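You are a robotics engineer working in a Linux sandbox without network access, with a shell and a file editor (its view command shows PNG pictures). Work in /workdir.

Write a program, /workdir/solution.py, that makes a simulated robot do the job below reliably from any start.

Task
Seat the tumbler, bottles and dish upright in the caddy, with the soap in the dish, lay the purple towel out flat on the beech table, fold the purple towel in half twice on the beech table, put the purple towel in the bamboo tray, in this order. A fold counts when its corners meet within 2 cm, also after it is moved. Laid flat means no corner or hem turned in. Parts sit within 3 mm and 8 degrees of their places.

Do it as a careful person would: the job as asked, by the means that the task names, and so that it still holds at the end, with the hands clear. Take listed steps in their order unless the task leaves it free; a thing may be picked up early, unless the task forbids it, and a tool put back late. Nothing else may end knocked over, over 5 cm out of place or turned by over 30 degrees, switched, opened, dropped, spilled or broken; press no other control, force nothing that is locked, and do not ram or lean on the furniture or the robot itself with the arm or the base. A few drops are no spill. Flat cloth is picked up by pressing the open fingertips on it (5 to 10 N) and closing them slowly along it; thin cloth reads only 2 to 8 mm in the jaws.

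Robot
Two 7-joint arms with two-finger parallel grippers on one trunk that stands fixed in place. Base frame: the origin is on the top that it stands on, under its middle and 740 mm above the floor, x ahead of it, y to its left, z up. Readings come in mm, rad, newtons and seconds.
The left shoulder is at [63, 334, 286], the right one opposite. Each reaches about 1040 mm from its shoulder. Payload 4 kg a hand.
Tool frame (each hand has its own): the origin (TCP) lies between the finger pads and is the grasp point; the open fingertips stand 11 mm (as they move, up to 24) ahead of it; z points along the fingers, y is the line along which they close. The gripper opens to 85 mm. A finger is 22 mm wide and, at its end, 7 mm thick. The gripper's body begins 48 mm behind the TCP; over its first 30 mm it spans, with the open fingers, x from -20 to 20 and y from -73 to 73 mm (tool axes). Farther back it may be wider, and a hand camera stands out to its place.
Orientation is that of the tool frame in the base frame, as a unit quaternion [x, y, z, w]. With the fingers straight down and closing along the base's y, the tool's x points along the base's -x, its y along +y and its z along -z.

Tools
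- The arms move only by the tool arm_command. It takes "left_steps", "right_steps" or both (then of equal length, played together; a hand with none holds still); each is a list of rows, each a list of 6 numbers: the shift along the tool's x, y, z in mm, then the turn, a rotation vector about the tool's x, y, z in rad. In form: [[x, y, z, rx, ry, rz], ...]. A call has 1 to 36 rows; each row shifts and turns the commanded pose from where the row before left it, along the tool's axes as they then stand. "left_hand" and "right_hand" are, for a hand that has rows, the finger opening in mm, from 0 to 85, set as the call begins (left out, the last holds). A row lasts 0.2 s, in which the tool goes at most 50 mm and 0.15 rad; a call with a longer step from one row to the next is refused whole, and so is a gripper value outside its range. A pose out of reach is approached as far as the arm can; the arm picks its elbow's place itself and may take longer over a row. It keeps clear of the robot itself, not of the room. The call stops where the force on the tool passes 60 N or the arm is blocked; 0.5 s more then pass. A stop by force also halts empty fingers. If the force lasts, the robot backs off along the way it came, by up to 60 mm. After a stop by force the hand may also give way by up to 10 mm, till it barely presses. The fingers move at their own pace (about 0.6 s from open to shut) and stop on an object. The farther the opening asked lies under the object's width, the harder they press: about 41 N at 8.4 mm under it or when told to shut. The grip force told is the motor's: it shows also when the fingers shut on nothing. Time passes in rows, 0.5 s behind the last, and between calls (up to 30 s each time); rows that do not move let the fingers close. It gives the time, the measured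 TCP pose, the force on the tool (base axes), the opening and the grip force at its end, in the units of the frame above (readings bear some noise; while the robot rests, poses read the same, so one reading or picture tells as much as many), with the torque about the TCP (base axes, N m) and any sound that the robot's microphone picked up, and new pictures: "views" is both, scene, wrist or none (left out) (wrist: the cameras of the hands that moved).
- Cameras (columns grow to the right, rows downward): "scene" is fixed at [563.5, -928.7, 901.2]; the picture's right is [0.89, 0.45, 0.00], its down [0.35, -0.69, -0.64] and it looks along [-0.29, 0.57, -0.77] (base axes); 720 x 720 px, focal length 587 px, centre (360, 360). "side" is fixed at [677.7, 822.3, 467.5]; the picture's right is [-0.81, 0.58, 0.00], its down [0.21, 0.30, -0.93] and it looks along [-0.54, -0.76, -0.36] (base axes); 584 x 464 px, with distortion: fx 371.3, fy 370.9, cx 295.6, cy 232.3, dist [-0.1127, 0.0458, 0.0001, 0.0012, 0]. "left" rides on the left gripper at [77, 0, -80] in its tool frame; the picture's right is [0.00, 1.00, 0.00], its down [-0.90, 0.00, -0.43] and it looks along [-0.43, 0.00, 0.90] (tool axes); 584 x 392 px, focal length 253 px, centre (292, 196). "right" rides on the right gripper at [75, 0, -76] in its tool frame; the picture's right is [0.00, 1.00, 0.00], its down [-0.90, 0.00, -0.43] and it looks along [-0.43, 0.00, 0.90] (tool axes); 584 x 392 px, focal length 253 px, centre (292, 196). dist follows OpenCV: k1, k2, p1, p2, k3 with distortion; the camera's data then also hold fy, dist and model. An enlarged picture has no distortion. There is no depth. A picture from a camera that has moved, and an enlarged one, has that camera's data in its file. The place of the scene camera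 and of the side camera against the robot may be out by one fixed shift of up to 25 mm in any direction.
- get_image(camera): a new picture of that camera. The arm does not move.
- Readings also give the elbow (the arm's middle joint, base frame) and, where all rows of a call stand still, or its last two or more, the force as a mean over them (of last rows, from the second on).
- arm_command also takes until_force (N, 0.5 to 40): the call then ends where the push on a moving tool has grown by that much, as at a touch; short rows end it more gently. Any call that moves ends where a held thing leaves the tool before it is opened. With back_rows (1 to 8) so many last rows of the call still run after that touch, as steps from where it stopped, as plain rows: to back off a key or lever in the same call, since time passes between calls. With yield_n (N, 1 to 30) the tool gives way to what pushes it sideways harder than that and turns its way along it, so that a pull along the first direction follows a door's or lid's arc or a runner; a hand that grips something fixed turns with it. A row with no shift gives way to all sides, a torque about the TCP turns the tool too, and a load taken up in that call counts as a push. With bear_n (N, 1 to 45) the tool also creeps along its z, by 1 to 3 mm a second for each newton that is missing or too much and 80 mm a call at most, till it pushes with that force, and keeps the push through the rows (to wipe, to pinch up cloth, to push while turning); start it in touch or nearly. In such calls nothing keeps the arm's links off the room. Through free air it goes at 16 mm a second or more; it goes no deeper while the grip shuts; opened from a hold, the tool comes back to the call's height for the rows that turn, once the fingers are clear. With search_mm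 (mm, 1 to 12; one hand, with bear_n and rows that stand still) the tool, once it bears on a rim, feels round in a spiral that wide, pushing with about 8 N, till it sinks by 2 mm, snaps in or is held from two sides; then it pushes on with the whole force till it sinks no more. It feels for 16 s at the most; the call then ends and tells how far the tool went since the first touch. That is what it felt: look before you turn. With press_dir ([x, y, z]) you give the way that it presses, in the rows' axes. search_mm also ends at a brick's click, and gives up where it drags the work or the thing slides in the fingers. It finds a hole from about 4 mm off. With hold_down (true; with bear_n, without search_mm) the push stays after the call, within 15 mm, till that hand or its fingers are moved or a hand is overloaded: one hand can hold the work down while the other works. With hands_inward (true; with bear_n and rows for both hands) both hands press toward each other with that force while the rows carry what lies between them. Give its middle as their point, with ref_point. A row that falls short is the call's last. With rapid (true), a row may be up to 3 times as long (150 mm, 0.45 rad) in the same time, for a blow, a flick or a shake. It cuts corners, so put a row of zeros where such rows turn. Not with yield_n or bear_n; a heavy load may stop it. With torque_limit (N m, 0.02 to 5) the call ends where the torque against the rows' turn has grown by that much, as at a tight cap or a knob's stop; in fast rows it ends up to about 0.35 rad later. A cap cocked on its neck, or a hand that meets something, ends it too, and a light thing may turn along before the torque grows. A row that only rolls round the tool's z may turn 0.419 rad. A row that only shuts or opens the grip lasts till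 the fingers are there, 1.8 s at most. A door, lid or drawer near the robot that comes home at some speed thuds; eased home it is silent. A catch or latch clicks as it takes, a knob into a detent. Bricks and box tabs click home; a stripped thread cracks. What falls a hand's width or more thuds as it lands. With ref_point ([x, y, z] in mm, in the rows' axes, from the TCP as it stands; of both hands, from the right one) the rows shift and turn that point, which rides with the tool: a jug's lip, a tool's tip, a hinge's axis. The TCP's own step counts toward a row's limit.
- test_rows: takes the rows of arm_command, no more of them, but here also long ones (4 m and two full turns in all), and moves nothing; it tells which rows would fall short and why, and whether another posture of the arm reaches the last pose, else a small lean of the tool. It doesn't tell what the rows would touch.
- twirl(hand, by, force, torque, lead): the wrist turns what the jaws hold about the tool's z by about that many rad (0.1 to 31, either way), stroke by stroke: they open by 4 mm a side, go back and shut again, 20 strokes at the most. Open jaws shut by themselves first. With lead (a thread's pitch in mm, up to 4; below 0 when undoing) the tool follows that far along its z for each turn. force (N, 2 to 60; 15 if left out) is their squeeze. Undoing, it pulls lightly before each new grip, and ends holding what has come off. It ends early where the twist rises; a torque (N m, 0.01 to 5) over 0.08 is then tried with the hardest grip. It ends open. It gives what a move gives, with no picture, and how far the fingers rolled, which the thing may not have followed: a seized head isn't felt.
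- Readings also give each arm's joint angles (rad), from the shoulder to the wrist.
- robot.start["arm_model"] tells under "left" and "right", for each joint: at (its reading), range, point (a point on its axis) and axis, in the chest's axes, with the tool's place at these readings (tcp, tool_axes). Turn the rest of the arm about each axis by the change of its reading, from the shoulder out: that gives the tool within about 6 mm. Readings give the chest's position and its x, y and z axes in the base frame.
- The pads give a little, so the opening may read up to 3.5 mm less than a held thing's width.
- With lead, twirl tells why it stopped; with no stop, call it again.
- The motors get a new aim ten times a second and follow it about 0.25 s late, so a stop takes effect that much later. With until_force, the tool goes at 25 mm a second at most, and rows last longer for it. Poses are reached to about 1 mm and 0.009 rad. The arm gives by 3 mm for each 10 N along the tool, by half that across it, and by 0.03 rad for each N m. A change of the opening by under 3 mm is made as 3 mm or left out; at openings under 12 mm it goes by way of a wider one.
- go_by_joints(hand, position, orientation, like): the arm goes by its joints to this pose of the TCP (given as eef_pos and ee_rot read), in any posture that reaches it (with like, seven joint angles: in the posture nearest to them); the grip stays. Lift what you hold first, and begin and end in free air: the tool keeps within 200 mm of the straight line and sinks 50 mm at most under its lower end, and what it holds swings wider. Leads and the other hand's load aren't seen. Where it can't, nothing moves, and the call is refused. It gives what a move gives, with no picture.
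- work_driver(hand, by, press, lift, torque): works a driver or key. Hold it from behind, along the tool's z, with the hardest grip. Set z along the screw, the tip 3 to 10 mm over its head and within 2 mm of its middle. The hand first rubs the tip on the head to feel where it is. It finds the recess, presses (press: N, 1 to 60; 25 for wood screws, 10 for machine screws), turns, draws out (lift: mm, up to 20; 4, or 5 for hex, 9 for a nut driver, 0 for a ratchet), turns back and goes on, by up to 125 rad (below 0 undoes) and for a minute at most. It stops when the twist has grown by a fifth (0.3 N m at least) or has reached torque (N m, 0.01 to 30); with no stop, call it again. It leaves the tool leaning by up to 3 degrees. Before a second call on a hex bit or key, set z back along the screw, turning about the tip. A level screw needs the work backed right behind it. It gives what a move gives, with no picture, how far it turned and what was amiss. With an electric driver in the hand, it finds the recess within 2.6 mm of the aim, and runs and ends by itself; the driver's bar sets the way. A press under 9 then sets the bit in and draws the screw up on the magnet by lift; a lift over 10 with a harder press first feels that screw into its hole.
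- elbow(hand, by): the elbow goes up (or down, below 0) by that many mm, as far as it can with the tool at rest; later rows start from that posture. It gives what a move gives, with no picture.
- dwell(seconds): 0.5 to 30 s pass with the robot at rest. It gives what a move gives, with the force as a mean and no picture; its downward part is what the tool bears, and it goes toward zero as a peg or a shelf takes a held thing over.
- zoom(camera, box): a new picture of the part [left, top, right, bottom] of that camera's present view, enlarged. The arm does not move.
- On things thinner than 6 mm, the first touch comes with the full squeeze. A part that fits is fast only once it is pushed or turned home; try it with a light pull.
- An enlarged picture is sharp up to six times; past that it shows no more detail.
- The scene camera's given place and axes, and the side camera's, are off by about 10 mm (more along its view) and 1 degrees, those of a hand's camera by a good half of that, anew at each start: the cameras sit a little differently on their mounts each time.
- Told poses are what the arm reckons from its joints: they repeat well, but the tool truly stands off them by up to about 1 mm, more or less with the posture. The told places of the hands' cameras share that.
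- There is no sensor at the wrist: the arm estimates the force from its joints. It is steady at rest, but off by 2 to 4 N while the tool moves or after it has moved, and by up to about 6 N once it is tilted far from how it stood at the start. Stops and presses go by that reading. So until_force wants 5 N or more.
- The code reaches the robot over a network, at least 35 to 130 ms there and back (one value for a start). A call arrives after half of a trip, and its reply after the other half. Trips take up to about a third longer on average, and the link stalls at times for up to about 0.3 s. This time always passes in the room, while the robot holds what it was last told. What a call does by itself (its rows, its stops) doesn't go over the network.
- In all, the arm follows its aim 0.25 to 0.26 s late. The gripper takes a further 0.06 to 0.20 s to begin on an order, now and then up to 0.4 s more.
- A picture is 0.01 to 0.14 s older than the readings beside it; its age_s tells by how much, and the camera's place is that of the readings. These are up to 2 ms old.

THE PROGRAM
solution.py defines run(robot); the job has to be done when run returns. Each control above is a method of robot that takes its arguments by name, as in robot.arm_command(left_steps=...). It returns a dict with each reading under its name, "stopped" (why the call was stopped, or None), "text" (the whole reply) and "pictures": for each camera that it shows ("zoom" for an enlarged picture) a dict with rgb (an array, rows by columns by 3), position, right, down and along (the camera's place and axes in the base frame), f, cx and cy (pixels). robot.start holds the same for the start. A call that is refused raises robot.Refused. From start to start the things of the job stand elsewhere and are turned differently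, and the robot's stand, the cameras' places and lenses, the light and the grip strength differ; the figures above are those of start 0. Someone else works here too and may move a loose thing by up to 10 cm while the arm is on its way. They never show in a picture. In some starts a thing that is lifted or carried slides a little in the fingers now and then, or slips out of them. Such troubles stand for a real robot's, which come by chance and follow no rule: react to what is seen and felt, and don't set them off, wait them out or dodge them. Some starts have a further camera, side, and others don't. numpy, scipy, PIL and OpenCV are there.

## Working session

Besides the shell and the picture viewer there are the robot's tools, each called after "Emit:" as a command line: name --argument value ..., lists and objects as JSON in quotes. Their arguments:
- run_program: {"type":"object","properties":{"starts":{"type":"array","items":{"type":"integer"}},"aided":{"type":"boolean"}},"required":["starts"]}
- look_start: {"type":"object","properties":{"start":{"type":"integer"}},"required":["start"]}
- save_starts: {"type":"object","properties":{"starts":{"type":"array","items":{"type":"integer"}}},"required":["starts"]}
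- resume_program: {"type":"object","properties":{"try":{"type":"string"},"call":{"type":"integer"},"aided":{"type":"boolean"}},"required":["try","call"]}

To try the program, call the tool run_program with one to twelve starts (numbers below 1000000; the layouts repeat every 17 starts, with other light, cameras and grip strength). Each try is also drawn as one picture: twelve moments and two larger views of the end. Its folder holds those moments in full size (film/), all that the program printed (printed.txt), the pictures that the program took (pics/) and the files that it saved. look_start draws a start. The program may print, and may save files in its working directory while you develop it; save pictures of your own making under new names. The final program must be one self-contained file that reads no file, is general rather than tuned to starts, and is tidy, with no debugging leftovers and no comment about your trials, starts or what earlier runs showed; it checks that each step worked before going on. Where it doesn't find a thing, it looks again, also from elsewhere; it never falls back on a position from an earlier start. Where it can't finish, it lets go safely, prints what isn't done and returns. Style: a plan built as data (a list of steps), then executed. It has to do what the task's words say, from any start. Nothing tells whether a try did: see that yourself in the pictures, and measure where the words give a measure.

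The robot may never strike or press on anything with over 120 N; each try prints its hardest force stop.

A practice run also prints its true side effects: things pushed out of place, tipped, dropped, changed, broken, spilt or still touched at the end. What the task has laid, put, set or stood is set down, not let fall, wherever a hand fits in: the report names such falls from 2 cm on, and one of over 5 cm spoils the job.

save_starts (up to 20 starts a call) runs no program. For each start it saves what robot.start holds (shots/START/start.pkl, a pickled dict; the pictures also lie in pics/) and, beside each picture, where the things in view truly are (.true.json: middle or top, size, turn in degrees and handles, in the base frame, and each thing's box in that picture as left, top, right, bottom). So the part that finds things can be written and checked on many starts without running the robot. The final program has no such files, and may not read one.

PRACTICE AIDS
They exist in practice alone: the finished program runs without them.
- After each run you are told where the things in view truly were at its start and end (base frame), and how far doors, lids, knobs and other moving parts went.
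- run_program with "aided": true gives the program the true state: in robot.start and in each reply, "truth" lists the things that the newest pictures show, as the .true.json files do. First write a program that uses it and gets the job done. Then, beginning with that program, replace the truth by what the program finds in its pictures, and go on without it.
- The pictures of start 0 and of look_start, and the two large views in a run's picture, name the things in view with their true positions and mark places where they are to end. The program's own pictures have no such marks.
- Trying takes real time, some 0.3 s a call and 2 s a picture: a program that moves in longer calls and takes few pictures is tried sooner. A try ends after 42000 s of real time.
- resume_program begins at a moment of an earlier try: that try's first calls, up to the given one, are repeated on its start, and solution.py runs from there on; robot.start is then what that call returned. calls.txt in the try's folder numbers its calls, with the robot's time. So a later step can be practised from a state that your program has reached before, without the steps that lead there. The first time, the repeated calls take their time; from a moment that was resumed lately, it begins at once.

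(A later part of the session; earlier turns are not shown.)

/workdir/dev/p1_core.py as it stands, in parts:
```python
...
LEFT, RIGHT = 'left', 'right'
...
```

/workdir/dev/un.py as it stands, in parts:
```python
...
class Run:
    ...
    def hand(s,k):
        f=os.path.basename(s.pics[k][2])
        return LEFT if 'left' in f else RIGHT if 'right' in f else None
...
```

```bash
cd /workdir; (python3 /tmp/b2.py 97 98 100 101 102 > /tmp/o1.txt 2>&1 &  python3 /tmp/b2.py 103 104 105 106 107 108 > /tmp/o2.txt 2>&1; wait); cat /tmp/o1.txt /tmp/o2.txt | awk '$4>=5 || /NO/' | cut -c1-150
```

```text
t97 418 True 5 dish [-0.9 -2.3 -0. ] a1.7 
t97 455 True 5 dish [-1.  -1.4  0.1] a1.3 
t97 497 True 5 dish [-1.1 -1.4  0.2] a1.3 
t97 526 True 6 dish [-1.  -1.5  0.8] a1.1  soap [0.7 0.2 1.2] a0.5 
t97 836 True 6 dish [-0.9 -1.3  0.4] a1.2  soap [0.6 0.1 0.9] a0.6 
t98 265 True 5 dish [ 0.9 -1.1 -0.2] a2.0 
t98 293 True 6 dish [ 1.  -1.2 -0.5] a1.9  soap [0.8 0.8 0. ] a0.9 
101 142 True 1 dish [-1.  -0.8  0.5] a0.7  soap [ 5.2 -1.8  1.5] a0.6 NO
101 261 True 5 dish [-1.2 -0.7 -0.3] a0.5  soap [-0.5 -0.6  0.7] a0.3 
101 291 True 6 dish [-1.  -0.6 -0.3] a1.0  soap [-0.5 -0.8  0.8] a0.5 
101 602 True 6 dish [ 0.5 -0.7  2.7] a2.0  soap [-1.1  0.   1.7] a0.2 
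101 609 True 6 dish [-0.6  0.2 -0.8] a0.8  soap [-0.8 -0.9 -0.4] a0.4 
102 138 True 1 dish [-0.2 -0.7  2.2] a1.2  soap [ 3.5 -3.9  2.2] a0.9 NO
102 256 True 5 dish [-1.4 -0.5  1.3] a1.2  soap [ 0.9 -0.2  1.4] a0.2 
102 296 True 5 dish [-1.6 -0.3  0.8] a1.5  soap [ 1.3 -0.4  1.9] a0.4 
102 331 True 5 dish [-1.9 -0.   0.3] a1.4  soap [ 1.3 -0.2  1.6] a0.4 
102 360 True 5 dish [-1.8  0.   0.5] a1.5  soap [ 1.4 -0.4  1.9] a0.3 
102 379 True 5 dish [-1.5  0.2  0.7] a1.5  soap [ 1.4 -0.4  1.8] a0.5 
102 407 True 5 dish [-1.3  0.3  0.9] a1.7  soap [ 1.6 -0.6  2. ] a0.5 
102 429 True 5 dish [-1.4  0.3  0.8] a1.7  soap [ 1.4 -0.4  1.7] a0.5 
102 457 True 5 dish [-1.8  0.2  0.5] a1.8  soap [ 1.1 -0.4  1.6] a0.3 
102 480 True 5 dish [-1.3  0.3  1.1] a1.6  soap [ 1.3 -0.5  1.6] a0.3 
102 510 True 5 dish [-1.4  0.3  1.1] a1.7  soap [ 1.  -0.4  1.3] a0.5 
102 532 True 5 dish [-0.7  0.4  1.6] a1.0  soap [ 1.1 -0.5  1.8] a0.3 
102 562 True 5 dish [-1.6  0.4  0.3] a1.7  soap [ 1.6 -0.5  1.7] a0.4 
102 585 True 5 dish [-1.2  0.2  1.5] a1.6  soap [ 1.2 -0.3  1.6] a0.5 
102 616 True 5 dish [-0.8  0.3  1.9] a1.4  soap [ 1.2 -0.7  1.8] a0.3 
102 638 True 5 dish [-2.1  0.1 -0.2] a1.7  soap [ 1.4 -0.1  1.5] a0.4 
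102 668 True 5 dish [-1.7  0.1  0.6] a1.7  soap [ 1.2 -0.3  1.5] a0.3 
103 225 True 5 dish [-1.2 -0.7  0.8] a0.8  soap [1.1 1.1 1.2] a0.5 
103 271 True 6 dish [-1.3 -0.9  1. ] a1.4  soap [0.7 0.8 0.8] a0.6 
103 593 True 6 dish [-1.1 -0.2  1.2] a1.6  soap [1.  0.6 1.5] a0.6 
104 206 True 5 dish [-0.5 -1.2  0.2] a1.3 
104 235 True 6 dish [-0.5 -1.3  0.2] a1.0  soap [-0.6  0.4  1.3] a0.6 
105 214 True 5 dish [-0.8  1.6  0.4] a0.2 
105 244 True 6 dish [-0.8  1.4  0. ] a1.4  soap [-0.8  0.4  0.8] a0.3 
105 1266 True 6 dish [-1.   1.3 -0.5] a1.4  soap [-0.8  0.3  0.4] a0.1 
106 196 True 5 dish [-1.2 -1.5 -0.8] a1.6 
106 226 True 6 dish [-1.  -1.3  0.5] a0.9  soap [0.1 1.  0.8] a0.4 
107 206 True 5 dish [-1.5 -0.7  0.7] a1.7 
107 234 True 6 dish [-1.1 -1.2  0. ] a1.7  soap [-0.3  0.2 -0.7] a0.3 
107 843 True 6 dish [-0.7 -0.6  2.2] a1.1  soap [0.2 0.5 2.2] a0.2 
107 849 True 6 dish [-1.1 -1.1 -1.1] a1.7  soap [0.4 0.9 0.4] a0.4 
108 298 True 5 dish [-0.9 -1.4 -0.2] a1.5 
108 325 True 6 dish [-1.  -1.3  0. ] a1.3  soap [-0.   0.5  1. ] a0.6 
108 652 True 6 dish [-0.9 -1.3  0.1] a1.1  soap [-0.6  0.3  0.5] a0.6 
```

```bash
cd /workdir; for s in 97 98 104 106; do echo == $s; cut -c1-170 runs/039_start$s/printed.txt; done; grep "^t97" /tmp/o1.txt
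```

```text
== 97
16 s, done: calibrate the hand cameras
81 s, done: find the caddy and its parts
Step "seat part 1 of 6 in the caddy": the tumbler has been moved
156 s, done: seat part 1 of 6 in the caddy
184 s, done: seat part 2 of 6 in the caddy
Step "seat part 3 of 6 in the caddy": the bottle does not go into its seat
311 s, done: seat part 3 of 6 in the caddy
Step "seat part 4 of 6 in the caddy": stopped in row 5 (right hand): the held thing left the tool; the commanded pose is now the measured one
374 s, done: seat part 4 of 6 in the caddy
419 s, done: seat part 5 of 6 in the caddy
Step "seat part 6 of 6 in the caddy": stopped in row 8 (right hand): the held thing left the tool; the commanded pose is now the measured one
Step "seat part 6 of 6 in the caddy": stopped in row 5 (right hand): the held thing left the tool; the commanded pose is now the measured one
527 s, done: seat part 6 of 6 in the caddy
535 s, done: find the tray
701 s, done: lay the towel out flat
740 s, done: fold the towel in half
774 s, done: fold the towel in half again
829 s, done: put the towel in the tray
832 s, done: free the view of the caddy
837 s, done: see that the parts still sit in the caddy
841 s, done: take the hands clear
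The job is done.
== 98
16 s, done: calibrate the hand cameras
57 s, done: find the caddy and its parts
Step "seat part 1 of 6 in the caddy": the tumbler has been moved
Step "seat part 1 of 6 in the caddy": stopped in row 5 (right hand): the held thing left the tool; the commanded pose is now the measured one
142 s, done: seat part 1 of 6 in the caddy
176 s, done: seat part 2 of 6 in the caddy
204 s, done: seat part 3 of 6 in the caddy
233 s, done: seat part 4 of 6 in the caddy
267 s, done: seat part 5 of 6 in the caddy
295 s, done: seat part 6 of 6 in the caddy
303 s, done: find the tray
464 s, done: lay the towel out flat
665 s, done: lay the towel out flat
705 s, done: fold the towel in half
903 s, done: lay the towel out flat
942 s, done: fold the towel in half
Step "lay the towel out flat": no two opposite corners were caught
Step "lay the towel out flat": no two opposite corners were caught
Step "lay the towel out flat": no corner lies next to the held one
Not done: lay the towel out flat; fold the towel in half; fold the towel in half again; put the towel in the tray; free the view of the caddy; see that the parts still si
== 104
16 s, done: calibrate the hand cameras
59 s, done: find the caddy and its parts
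89 s, done: seat part 1 of 6 in the caddy
119 s, done: seat part 2 of 6 in the caddy
148 s, done: seat part 3 of 6 in the caddy
177 s, done: seat part 4 of 6 in the caddy
208 s, done: seat part 5 of 6 in the caddy
237 s, done: seat part 6 of 6 in the caddy
245 s, done: find the tray
415 s, done: lay the towel out flat
Step "lay the towel out flat": no corner lies next to the held one
Step "lay the towel out flat": no two opposite corners were caught
Step "lay the towel out flat": no corner lies next to the held one
Step "lay the towel out flat": no corner lies next to the held one
Step "lay the towel out flat": the way is not clear
Step "lay the towel out flat": the left hand fell short of [ 102. -174.   35.]
Not done: lay the towel out flat; fold the towel in half; fold the towel in half again; put the towel in the tray; free the view of the caddy; see that the parts still si
== 106
16 s, done: calibrate the hand cameras
57 s, done: find the caddy and its parts
86 s, done: seat part 1 of 6 in the caddy
113 s, done: seat part 2 of 6 in the caddy
142 s, done: seat part 3 of 6 in the caddy
170 s, done: seat part 4 of 6 in the caddy
197 s, done: seat part 5 of 6 in the caddy
227 s, done: seat part 6 of 6 in the caddy
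235 s, done: find the tray
405 s, done: lay the towel out flat
448 s, done: fold the towel in half
498 s, done: fold the towel in half again
Step "lay the towel out flat": no corner lies next to the held one
Not done: lay the towel out flat; fold the towel in half; fold the towel in half again; put the towel in the tray; free the view of the caddy; see that the parts still si
t97 418 True 5 dish [-0.9 -2.3 -0. ] a1.7 
t97 455 True 5 dish [-1.  -1.4  0.1] a1.3 
t97 497 True 5 dish [-1.1 -1.4  0.2] a1.3 
t97 526 True 6 dish [-1.  -1.5  0.8] a1.1  soap [0.7 0.2 1.2] a0.5 
t97 836 True 6 dish [-0.9 -1.3  0.4] a1.2  soap [0.6 0.1 0.9] a0.6 
```

```bash
cd /workdir; ls runs/039_start98 | head; sed -n 235,262p runs/039_start98/calls.txt | cut -c1-200; cat /tmp/a2.py; cat /tmp/f3.py
```

```text
calls.txt
film
film.png
pics
printed.txt
solution.py
235 423.4 s arm_command
236 424.4 s arm_command
237 427.5 s arm_command
238 432.7 s arm_command
239 433.7 s elbow
240 439.4 s arm_command
241 441.2 s arm_command
242 443.7 s arm_command
243 445.4 s elbow
244 449.2 s arm_command
245 449.2 s get_image
246 452.6 s arm_command
247 455.7 s arm_command
248 456.7 s arm_command
249 459.4 s arm_command
250 461.4 s arm_command
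251 464.5 s arm_command
252 464.6 s get_image
253 468.5 s arm_command
254 473.4 s arm_command
255 474.4 s arm_command
256 477.2 s arm_command
257 480.8 s arm_command
258 480.8 s get_image
259 480.9 s get_image
260 484.5 s arm_command
261 486.9 s arm_command
262 489.0 s arm_command
exec(open('/workdir/dev/un.py').read())
log=[]
def NOTE(*a): log.append(a)
def f(x): return np.round(np.array(x,float),0).astype(int).tolist()
for s in map(int,sys.argv[1:]):
    R=Run(f'039_start{s}'); P=R.pics
    for k in range(10,len(P)-2):
        if R.hand(k)==LEFT and R.hand(k+1)==RIGHT and P[k+1][1]-P[k][1]<0.6 and P[k][1]>200:
            first=P[k][3]['position'][2]>240
            fold=FIRST_FOLD if first else SECOND_FOLD; height=fold.layers*CLOTH
            b=max(i for i in range(k) if R.hand(i) and P[i][3]['position'][2]>380)
            a=k+2
            while a+1<len(P) and R.hand(a+1) and P[a+1][1]-P[a][1]<4 and P[a+1][3]['position'][2]>380: a+=1
            try:
                outline=Outline(R.view(b),height); q=outline.quadrangle()
                near,far=q[[fold.near,fold.far],:]
                way=unit(np.mean(far-near,axis=0))
                rim=outline.points[(outline.points-far[1])@way>-45]
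                o2=Outline(R.view(a),1.5*height+2); laid=o2.quadrangle()[fold.far,:]
                if first:
                    pull=np.array([TABLE_FRONT-HALVED[0]-DRAWN-30,round(np.mean(laid[:,1]))])-q[[0,3]].mean(axis=0)
                else: pull=np.zeros(2)
                log.clear()
                moved=track(rim[::3],pull-DRAWN*way,[Outline(R.view(i),height) for i in (k,k+1)])
                o3=Outline(R.view(a),(2 if first else 3)*CLOTH); ok=o3.is_oblong(HALVED if first else QUARTERED,16 if first else 17)
                ob=log[-1] if log[-1][0]=='oblong' else ('',0,0,0,0)
                nxt=R.hand(a+1) if a+1<len(P) else '-'
                print(s,'F1' if first else 'F2','c',P[a][0],'track',f(log[0][1]),round(log[0][3],2),'over',f(laid-moved(far)),'oblong',ok,*[f(x) for x in ob[1:]],'zoom' if nxt is None else 'NO ZOOM')
                if first and nxt is None:
                    for n,index in enumerate((3,0)):
                        if R.hand(a+1+n) is None:
                            c=o3.quadrangle(); sides=unit(c[[(index+1)%4,index-1]]-c[index])
                            p=layer_corners(R.view(a+1+n),c[index],sides,2*CLOTH,0.)
                            print('        corner',index,'gap',round(length(p[:,None]-p).max(),1),'top',f(p[0]),'tips',f(np.unique(p[1:],axis=0)))
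            except Exception as e: print(s,k,'err',repr(e))
# one line per fold cycle: fold-1 offsets, fold-2 offsets, tray offsets
import sys,re,numpy as np
get=lambda l: np.array(eval(re.search(r'\(\[\[.*\]\]',l).group(0)[1:]),float)
f=lambda v:'(%3.0f,%3.0f)'%tuple(v[:2])
for run in sys.argv[1:]:
    L=open(run+'/log.txt').read().split('\n'); s=None; stage=0
    for k,l in enumerate(L+['RECT']):
        if l.startswith('RECT'):
            if stage: print(s)
            stage=0
            if '[[' in l: c=get(l); m=c.mean(0); o=np.argsort(np.arctan2(c[:,1]-m[1],c[:,0]-m[0]))
        elif l.startswith('FOLD1') and stage==0 and '[[' in l:
            c=get(l)[o]; stage=1; s=f"{run:12} F1 r{f(c[1]-c[0])} l{f(c[2]-c[3])}"
        elif l.startswith('FOLD2') and stage==1 and '[[' in l:
            c=get(l)[o]; stage=2; D=np.linalg.norm(c[:,None,:2]-c[:,:2],axis=2).max(); s+=f" | F2 21{f(c[1]-c[0])} 34{f(c[2]-c[3])} 41{f(c[3]-c[0])} {D:3.0f}"
        elif l.startswith('TRAY') and stage==2 and '[[' in l:
            c=get(l)[o]; stage=3; D=np.linalg.norm(c[:,None,:2]-c[:,:2],axis=2).max(); s+=f" | T 21{f(c[1]-c[0])} 34{f(c[2]-c[3])} 41{f(c[3]-c[0])} {D:3.0f}"
```

```bash
cd /workdir; cat > /tmp/b3.py <<'E'
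exec(open('/workdir/dev/un.py').read())
ims=[]
for s in range(97,109):
    if s==102: continue
    R=Run(f'039_start{s}'); P=R.pics
    for k in range(10,len(P)-2):
        if R.hand(k)==LEFT and R.hand(k+1)==RIGHT and P[k+1][1]-P[k][1]<0.6 and P[k][1]>200 and P[k][3]['position'][2]<=240:
            t=[]
            for j in (k,k+1):
                im=cv2.imread(P[j][2])[215:345,232:352]; t.append(cv2.resize(np.clip(im*1.8,0,255).astype(np.uint8),None,fx=1.5,fy=1.5,interpolation=cv2.INTER_CUBIC))
            im=np.hstack(t); cv2.putText(im,f'{s} t{P[k][1]:.0f}',(3,16),0,0.55,(0,255,255),2); ims.append(im)
while len(ims)%4: ims.append(0*ims[0])
cv2.imwrite('/tmp/m.png',np.vstack([np.hstack(ims[i:i+4]) for i in range(0,len(ims),4)]))
E
python3 /tmp/b3.py; python3 /tmp/a2.py 97 98 99 100 101 103 104 105 106 107 108 2>&1 | cut -c1-190
```

```text
97 F1 c 389 track [-15, 9, -1] 0.91 over [[-4, -14], [-5, -3]] oblong True [245, 297, 248, 306] [-8] 6 [4, 2, 5, 9] zoom
        corner 3 gap 13.0 top [10, 0] tips [[0, 8], [0, 8], [10, 0]]
        corner 0 gap 3.9 top [1, 4] tips [[0, 8], [0, 6]]
97 F2 c 408 track [16, -3, 2] 0.98 over [[-9, -41], [-10, 3]] oblong True [248, 151, 247, 166] [-1] 5 [4, -1, 7, 7] zoom
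98 F1 c 267 track [-10, 14, 1] 0.92 over [[11, -14], [-19, -13]] oblong True [243, 301, 248, 300] [10] 8 [0, 5, 4, 11] NO ZOOM
98 F1 c 350 track [-14, 8, -2] 0.99 over [[3, -11], [-12, -6]] oblong True [248, 300, 249, 302] [1] 6 [5, 3, 4, 7] zoom
        corner 3 gap 14.9 top [7, 0] tips [[-1, 11], [8, 0]]
        corner 0 gap 2.6 top [0, 9] tips [[-1, 8], [0, 7]]
98 F2 c 369 track [12, -3, 3] 0.98 over [[-2, -18], [-2, -22]] oblong True [250, 160, 245, 163] [-6] 4 [5, 4, 6, 3] NO ZOOM
98 F1 c 452 track [-12, 6, -2] 1.0 over [[-2, -8], [-9, -4]] oblong True [248, 302, 250, 301] [-2] 5 [5, 3, 4, 5] zoom
        corner 3 gap 11.4 top [5, 0] tips [[0, 10], [4, 0]]
        corner 0 gap 0.7 top [0, 8] tips [[0, 8], [0, 8]]
98 F2 c 471 track [10, -5, 3] 0.88 over [[3, -15], [-7, -21]] oblong True [259, 158, 250, 160] [-4] 9 [4, 10, 5, 6] NO ZOOM
99 F1 c 396 track [-10, 9, 1] 0.94 over [[4, -15], [-2, -2]] oblong True [246, 297, 246, 310] [-2] 6 [5, 2, 1, 7] zoom
        corner 3 gap 14.6 top [12, 0] tips [[0, 6], [0, 5], [14, 0]]
        corner 0 gap 13.0 top [4, 7] tips [[2, 14], [8, 4], [8, 3]]
99 F2 c 415 track [8, 0, 1] 1.0 over [[-2, -8], [-2, 2]] oblong True [246, 152, 249, 166] [17] 5 [4, 6, 3, 8] zoom
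100 F1 c 288 track [-17, 8, -1] 0.97 over [[5, -11], [-2, -4]] oblong True [247, 295, 245, 303] [0] 6 [8, 1, 1, 7] zoom
        corner 3 gap 10.3 top [6, 2] tips [[-1, 8], [0, 6], [7, 1]]
        corner 0 gap 13.1 top [12, 3] tips [[2, 10], [4, 9], [12, 2]]
100 F2 c 307 track [3, -6, 0] 0.98 over [[-2, -9], [1, -24]] oblong True [246, 150, 251, 164] [-3] 5 [4, 4, 6, 4] NO ZOOM
100 F1 c 421 track [-13, 5, -1] 0.9 over [[2, -13], [0, -1]] oblong True [242, 299, 246, 308] [-9] 5 [8, 2, 3, 6] zoom
        corner 3 gap 7.7 top [9, 0] tips [[2, 4], [2, 4]]
        corner 0 gap 8.1 top [4, 11] tips [[2, 14], [6, 7], [6, 6]]
100 F2 c 440 track [7, -9, 0] 0.89 over [[-1, 1], [-6, -1]] oblong True [248, 157, 246, 159] [0] 4 [6, 5, 6, 4] zoom
101 F1 c 250 track [-6, 6, 0] 1.0 over [[1, -12], [-2, 0]] oblong True [243, 297, 243, 307] [-5] 6 [8, 2, 2, 4] zoom
        corner 3 gap 12.6 top [12, 0] tips [[0, 1], [0, 0]]
        corner 0 gap 8.5 top [6, 10] tips [[0, 12], [6, 5]]
101 F2 c 269 track [13, -3, 3] 1.0 over [[-2, -4], [-6, 4]] oblong True [248, 153, 248, 160] [3] 6 [8, 3, 4, 4] zoom
103 F1 c 235 track [-8, 8, 0] 0.95 over [[2, -15], [0, -1]] oblong True [245, 297, 246, 310] [-9] 4 [6, 1, 2, 5] zoom
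        corner 3 gap 13.1 top [12, 2] tips [[0, 4], [0, 4]]
        corner 0 gap 2.3 top [5, 5] tips [[4, 8], [6, 6]]
103 F2 c 254 track [11, -6, 1] 0.98 over [[3, -7], [0, 1]] oblong True [248, 155, 249, 163] [17] 4 [5, 4, 3, 7] zoom
104 F1 c 229 track [-8, 7, 0] 1.0 over [[-3, -14], [-9, 1]] oblong True [251, 297, 244, 312] [4] 12 [4, 5, 1, 13] zoom
        corner 3 gap 22.7 top [23, 11] tips [[0, 12]]
105 F1 c 229 track [-19, 9, 3] 0.98 over [[4, -16], [1, 0]] oblong True [246, 299, 245, 313] [-6] 6 [8, 2, 6, 5] zoom
        corner 3 gap 14.2 top [13, 8] tips [[0, 4], [0, 3], [2, 2]]
        corner 0 gap 13.4 top [7, 9] tips [[2, 17], [8, 6], [8, 5]]
105 F2 c 248 track [5, -9, -1] 1.0 over [[-10, -45], [-6, 10]] oblong True [245, 153, 254, 164] [11] 8 [9, 1, 5, 7] zoom
105 F1 c 567 track [-11, 6, -2] 0.98 over [[4, -11], [-1, -1]] oblong True [244, 300, 249, 306] [1] 4 [5, 1, 1, 4] zoom
        corner 3 gap 14.7 top [13, 8] tips [[-1, 3], [0, 2]]
        corner 0 gap 6.7 top [6, 4] tips [[2, 9], [5, 5]]
105 F2 c 586 track [7, -4, 1] 1.0 over [[-2, -5], [-2, -5]] oblong True [246, 157, 252, 163] [9] 7 [9, 2, 8, 6] zoom
106 F1 c 229 track [-9, 8, -2] 1.0 over [[3, -15], [-1, -1]] oblong True [246, 296, 245, 309] [-5] 5 [8, 2, 0, 4] zoom
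        corner 3 gap 7.0 top [7, 2] tips [[0, 2], [0, 1]]
        corner 0 gap 7.1 top [7, 12] tips [[2, 13], [6, 8], [6, 8]]
106 F2 c 248 track [4, -4, 0] 1.0 over [[0, 3], [0, -3]] oblong True [248, 152, 249, 165] [6] 4 [6, 3, 3, 6] zoom
107 F1 c 232 track [-10, 4, 1] 1.0 over [[2, -8], [-3, -1]] oblong True [248, 301, 236, 302] [4] 8 [12, 5, 4, 3] zoom
        corner 3 gap 46.2 top [5, 46] tips [[-1, 0]]
107 F1 c 359 track [-13, 7, 1] 0.98 over [[-1, -12], [4, 0]] oblong True [245, 297, 245, 307] [-3] 5 [6, 2, 0, 4] zoom
        corner 3 gap 18.1 top [18, 1] tips [[0, 3], [0, 2]]
        corner 0 gap 15.5 top [7, -2] tips [[2, 12], [2, 11], [7, 2], [8, 2]]
107 F2 c 378 track [13, -5, 3] 1.0 over [[-1, -7], [-4, 5]] oblong True [248, 153, 249, 162] [13] 5 [6, 6, 2, 7] zoom
108 F1 c 278 track [-10, 9, 1] 0.98 over [[1, -16], [2, -2]] oblong True [244, 297, 245, 311] [-10] 3 [4, 2, 5, 4] zoom
        corner 3 gap 13.3 top [12, 0] tips [[-2, 2], [-1, 2]]
        corner 0 gap 1.9 top [2, 6] tips [[2, 5], [3, 4]]
108 F2 c 297 track [4, -8, 0] 0.89 over [[1, -8], [0, 2]] oblong True [245, 152, 248, 166] [16] 5 [4, 4, 2, 8] zoom
```

View /tmp/m.png

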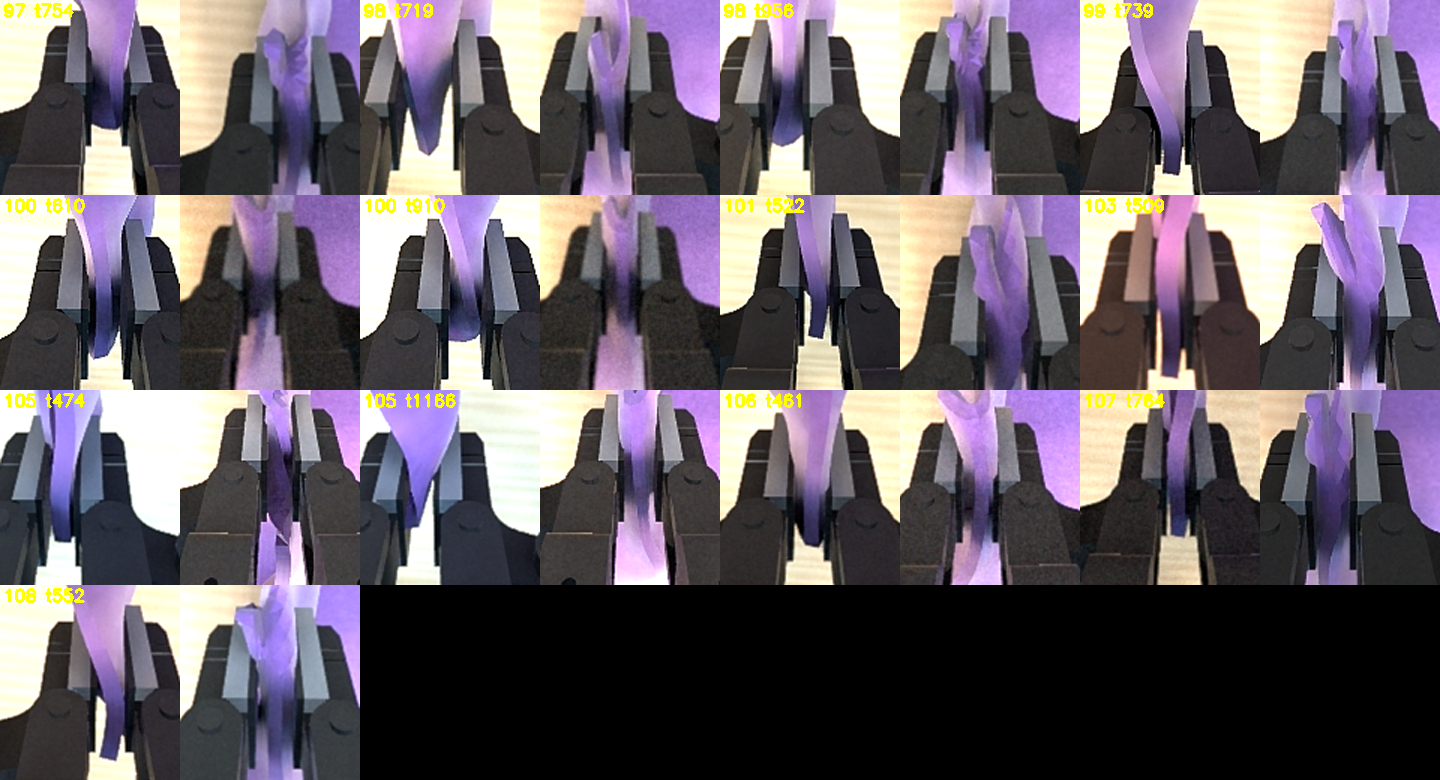

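```bash
cd /workdir; cat > /tmp/b3.py <<'E'
exec(open('/workdir/dev/un.py').read())
ims=[]
for s in (98,100,106,99):
    R=Run(f'039_start{s}'); P=R.pics
    for k in range(10,len(P)-2):
        if R.hand(k)==LEFT and R.hand(k+1)==RIGHT and P[k+1][1]-P[k][1]<0.6 and P[k][1]>200 and P[k][3]['position'][2]<=240:
            t=[cv2.imread(P[j][2])[:, 40:544] for j in (k,k+1,k+2)]
            im=np.hstack(t); im=im[:330]; cv2.putText(im,f'{s} t{P[k][1]:.0f}',(3,16),0,0.55,(0,255,255),2); ims.append(im)
cv2.imwrite('/tmp/m.png',np.vstack(ims))
E
python3 /tmp/b3.py
```

```text
(no output)
```

View /tmp/m.png

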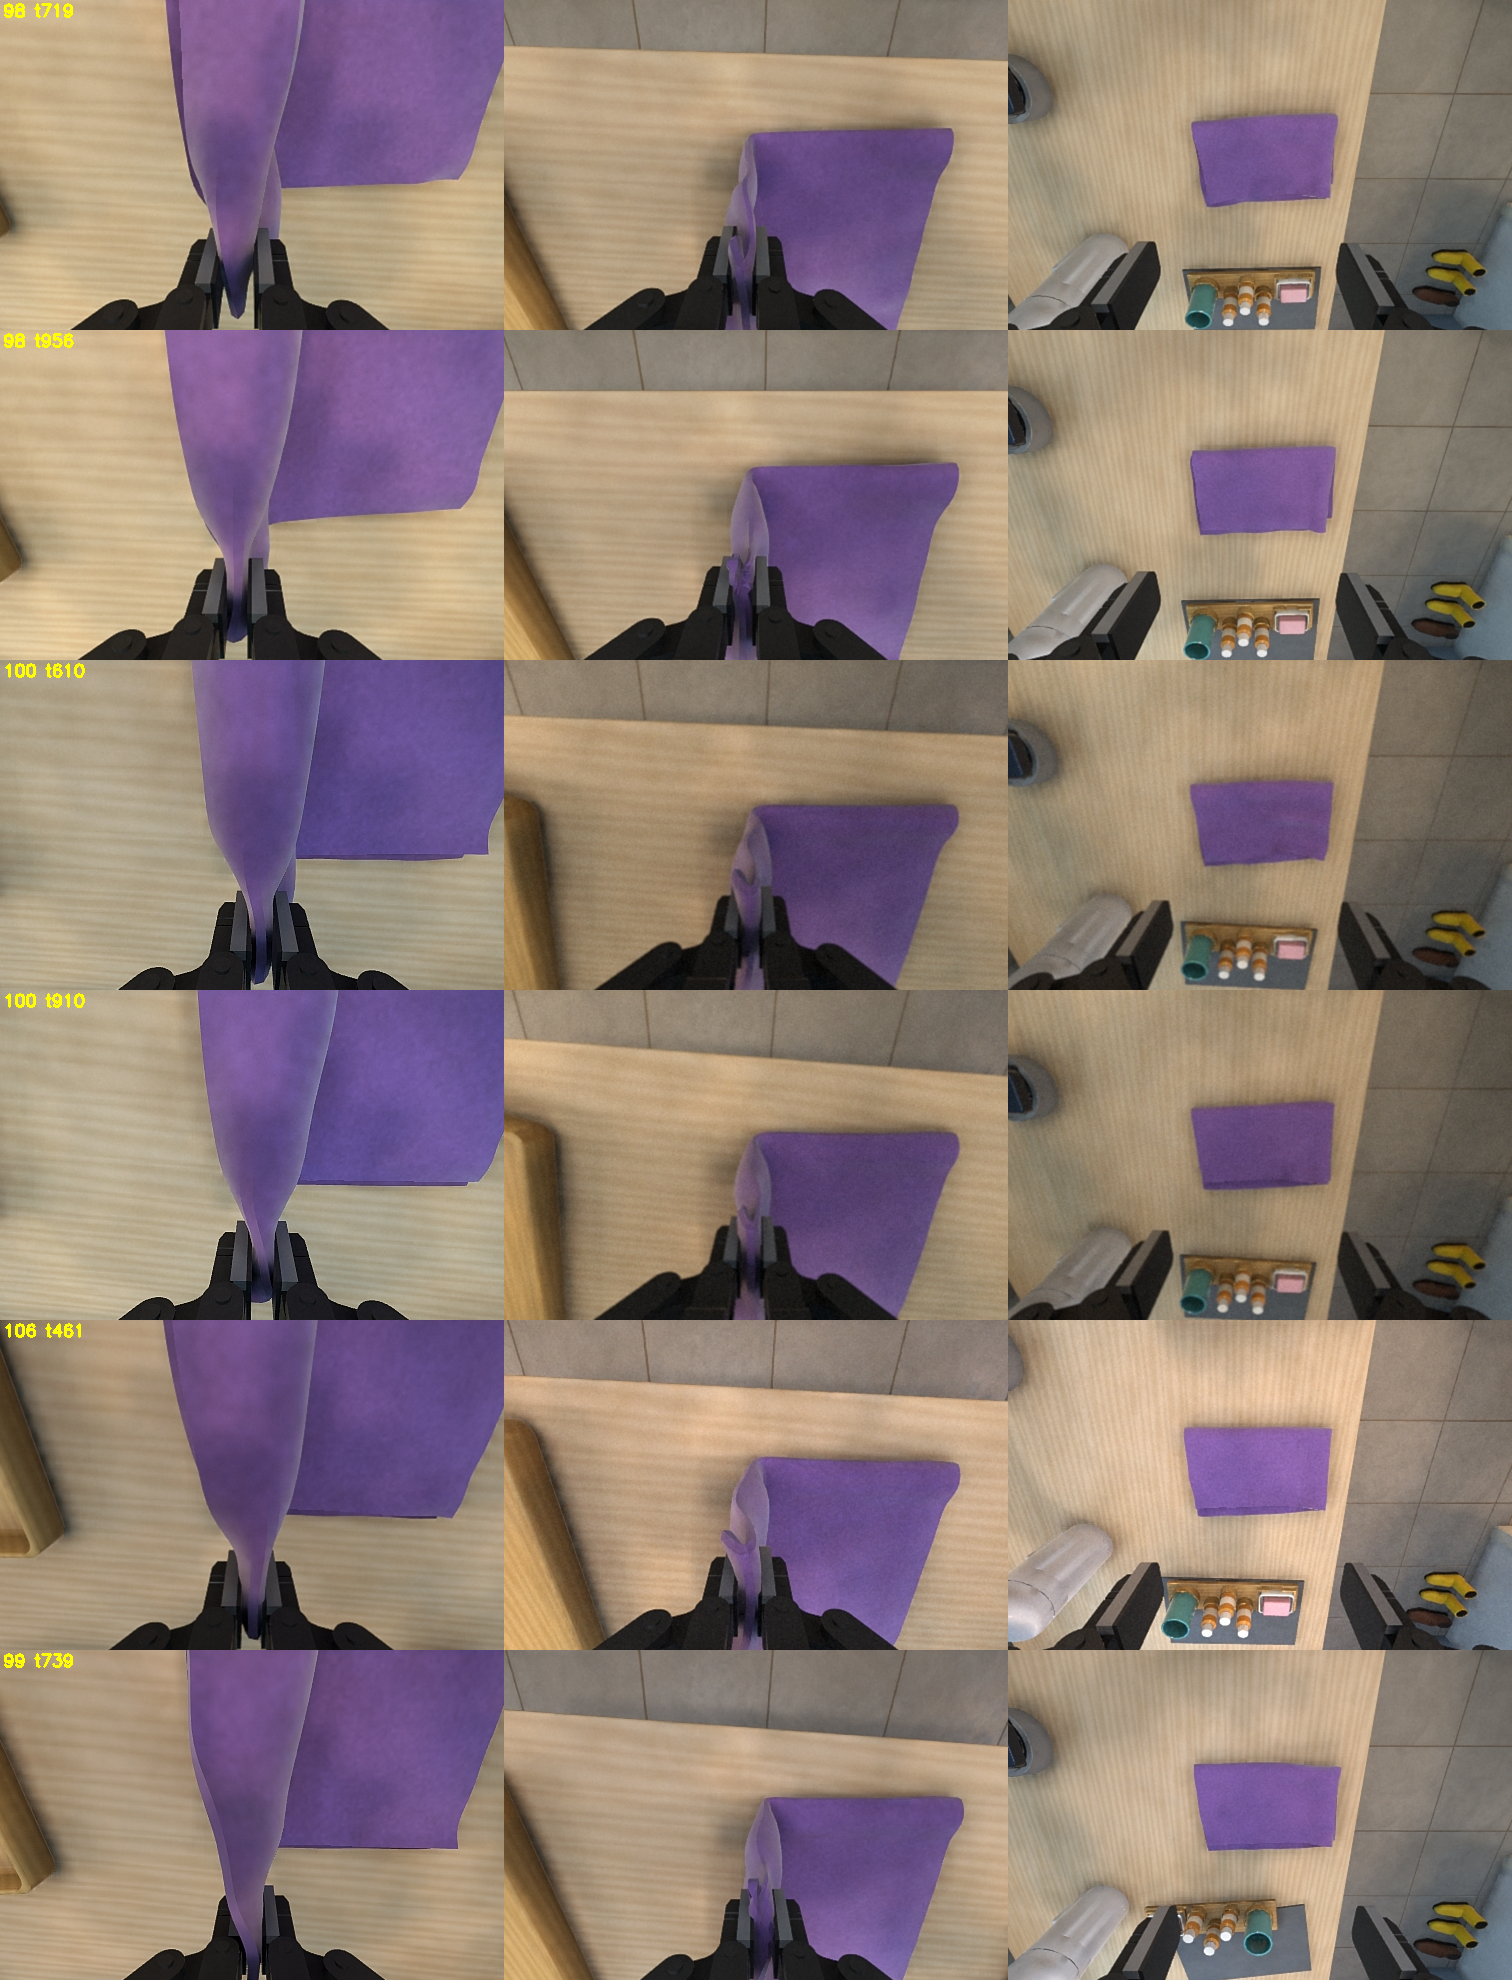

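```bash
cd /workdir; python3 /tmp/f3.py $(for d in runs/02[3-8]_* runs/03[4-8]_*; do [ -f $d/log.txt ] && echo $d; done) 2>&1 | sed 's/runs.//' | cut -c1-150
```

```text
023_start23 F1 r( 18,-13) l(-11,-19)
023_start24 F1 r( -1,-12) l( -3,-17) | F2 21( -2, -7) 34(  0,-19) 41( -1, 12)  19 | T 21(  0, -2) 34(  5,-22) 41( -4, 19)  23
023_start24 F1 r(  3, -6) l(  3,-11) | F2 21(  4, -7) 34( -4,-16) 41(  1,  6)  16 | T 21(  7, -2) 34( -2,-13) 41(  1, 11)  14
023_start25 F1 r(  1, -9) l( -7,-12)
023_start26 F1 r( -4, -6) l( -6, -8) | F2 21( -5, -3) 34( -8,-21) 41(  0, 16)  22 | T 21( -5,  1) 34( -6,-16) 41( -1, 15)  17
023_start26 F1 r(  7,-13) l( -2,-22)
023_start27 F1 r( -3,-10) l( -3,-19)
023_start28 F1 r(  2,-10) l( -3,-17) | F2 21(  3,-10) 34(  0,-14) 41( -1,  3)  14 | T 21(  3, -2) 34(  3,-17) 41( -1, 13)  17
027_start18 F1 r( -8,-15) l(-10,-20)
027_start41 F1 r( 10,-10) l( 16,-12) | F2 21(  6,-11) 34(  4,-22) 41( -1, 12)  24
027_start42 F1 r( -5,-10) l( -7,-17)
027_start43 F1 r( -4,-11) l( -6,-15) | F2 21( -2, -9) 34( -4,-19) 41(  0,  9)  19 | T 21( -1, -2) 34( -1,-19) 41( -1, 15)  19
028_start12 F1 r(  1, -3) l( -1, -9) | F2 21(  2, -5) 34(  3, -9) 41( -8,-17)  26 | T 21( -5,-13) 34( 13,-10) 41(-19,-25)  36
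028_start13 F1 r( -8, -2) l( -3, -4) | F2 21(-10, -2) 34( -2,-26) 41(-14, 20)  26 | T 21( -8, -5) 34(  2,-25) 41(-12, 19)  25
028_start14 F1 r(  3,-11) l( -4,-16) | F2 21(  3, -8) 34(  2,-16) 41(  6,-29)  46
028_start15 F1 r(  6, -8) l( -5,-14) | F2 21(  6, -8) 34(  1,-10) 41( -4, -9)  19 | T 21(  3, -4) 34(  2,-16) 41( -6,  1)  16
028_start16 F1 r( -2, -3) l( -3, -4) | F2 21( -2, -4) 34( -1,-29) 41( -2, 16)  29 | T 21( -4,  2) 34(  3,-32) 41( -7, 27)  32
028_start5 F1 r( -5, -5) l(-10, -5) | F2 21( -4, -6) 34(-12,-23) 41(  6,  3)  26 | T 21(-10,  7) 34( -4,-20) 41( -6, 12)  20
038_start1 F1 r(  6,-11) l( -5,-14) | F2 21(  5, -8) 34( -2,-14) 41( -4,  5)  16 | T 21(  8,  0) 34( -3, -9) 41(  2,  7)   9
038_start11 F1 r( 14, -3) l(  3,-10) | F2 21( 15, -4) 34(  5,-14) 41( -4, 11)  24 | T 21( 12, -5) 34( 13,-16) 41(-12,  9)  28
038_start11 F1 r(  9, -6) l( -8,-19)
038_start3 F1 r( -1, -8) l(-28,-25)
038_start3 F1 r(  7, -4) l( -9,-12) | F2 21(  7, -6) 34(-11, -9) 41(  2, -7)  19 | T 21(-12, 38) 34( -4, -6) 41(-25, 40)  47
038_start40 F1 r(  9,-13) l( -7,-15) | F2 21(  9,-13) 34( -1,-15) 41(  2,  4)  18 | T 21(  6, -2) 34(  2,-12) 41( -4,  8)  14
038_start44 F1 r( 10, -2) l(  1,-11) | F2 21(  9, -1) 34(  4,-15) 41( -5,  9)  17 | T 21( 10, -3) 34(  7,-15) 41( -7, 11)  22
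```

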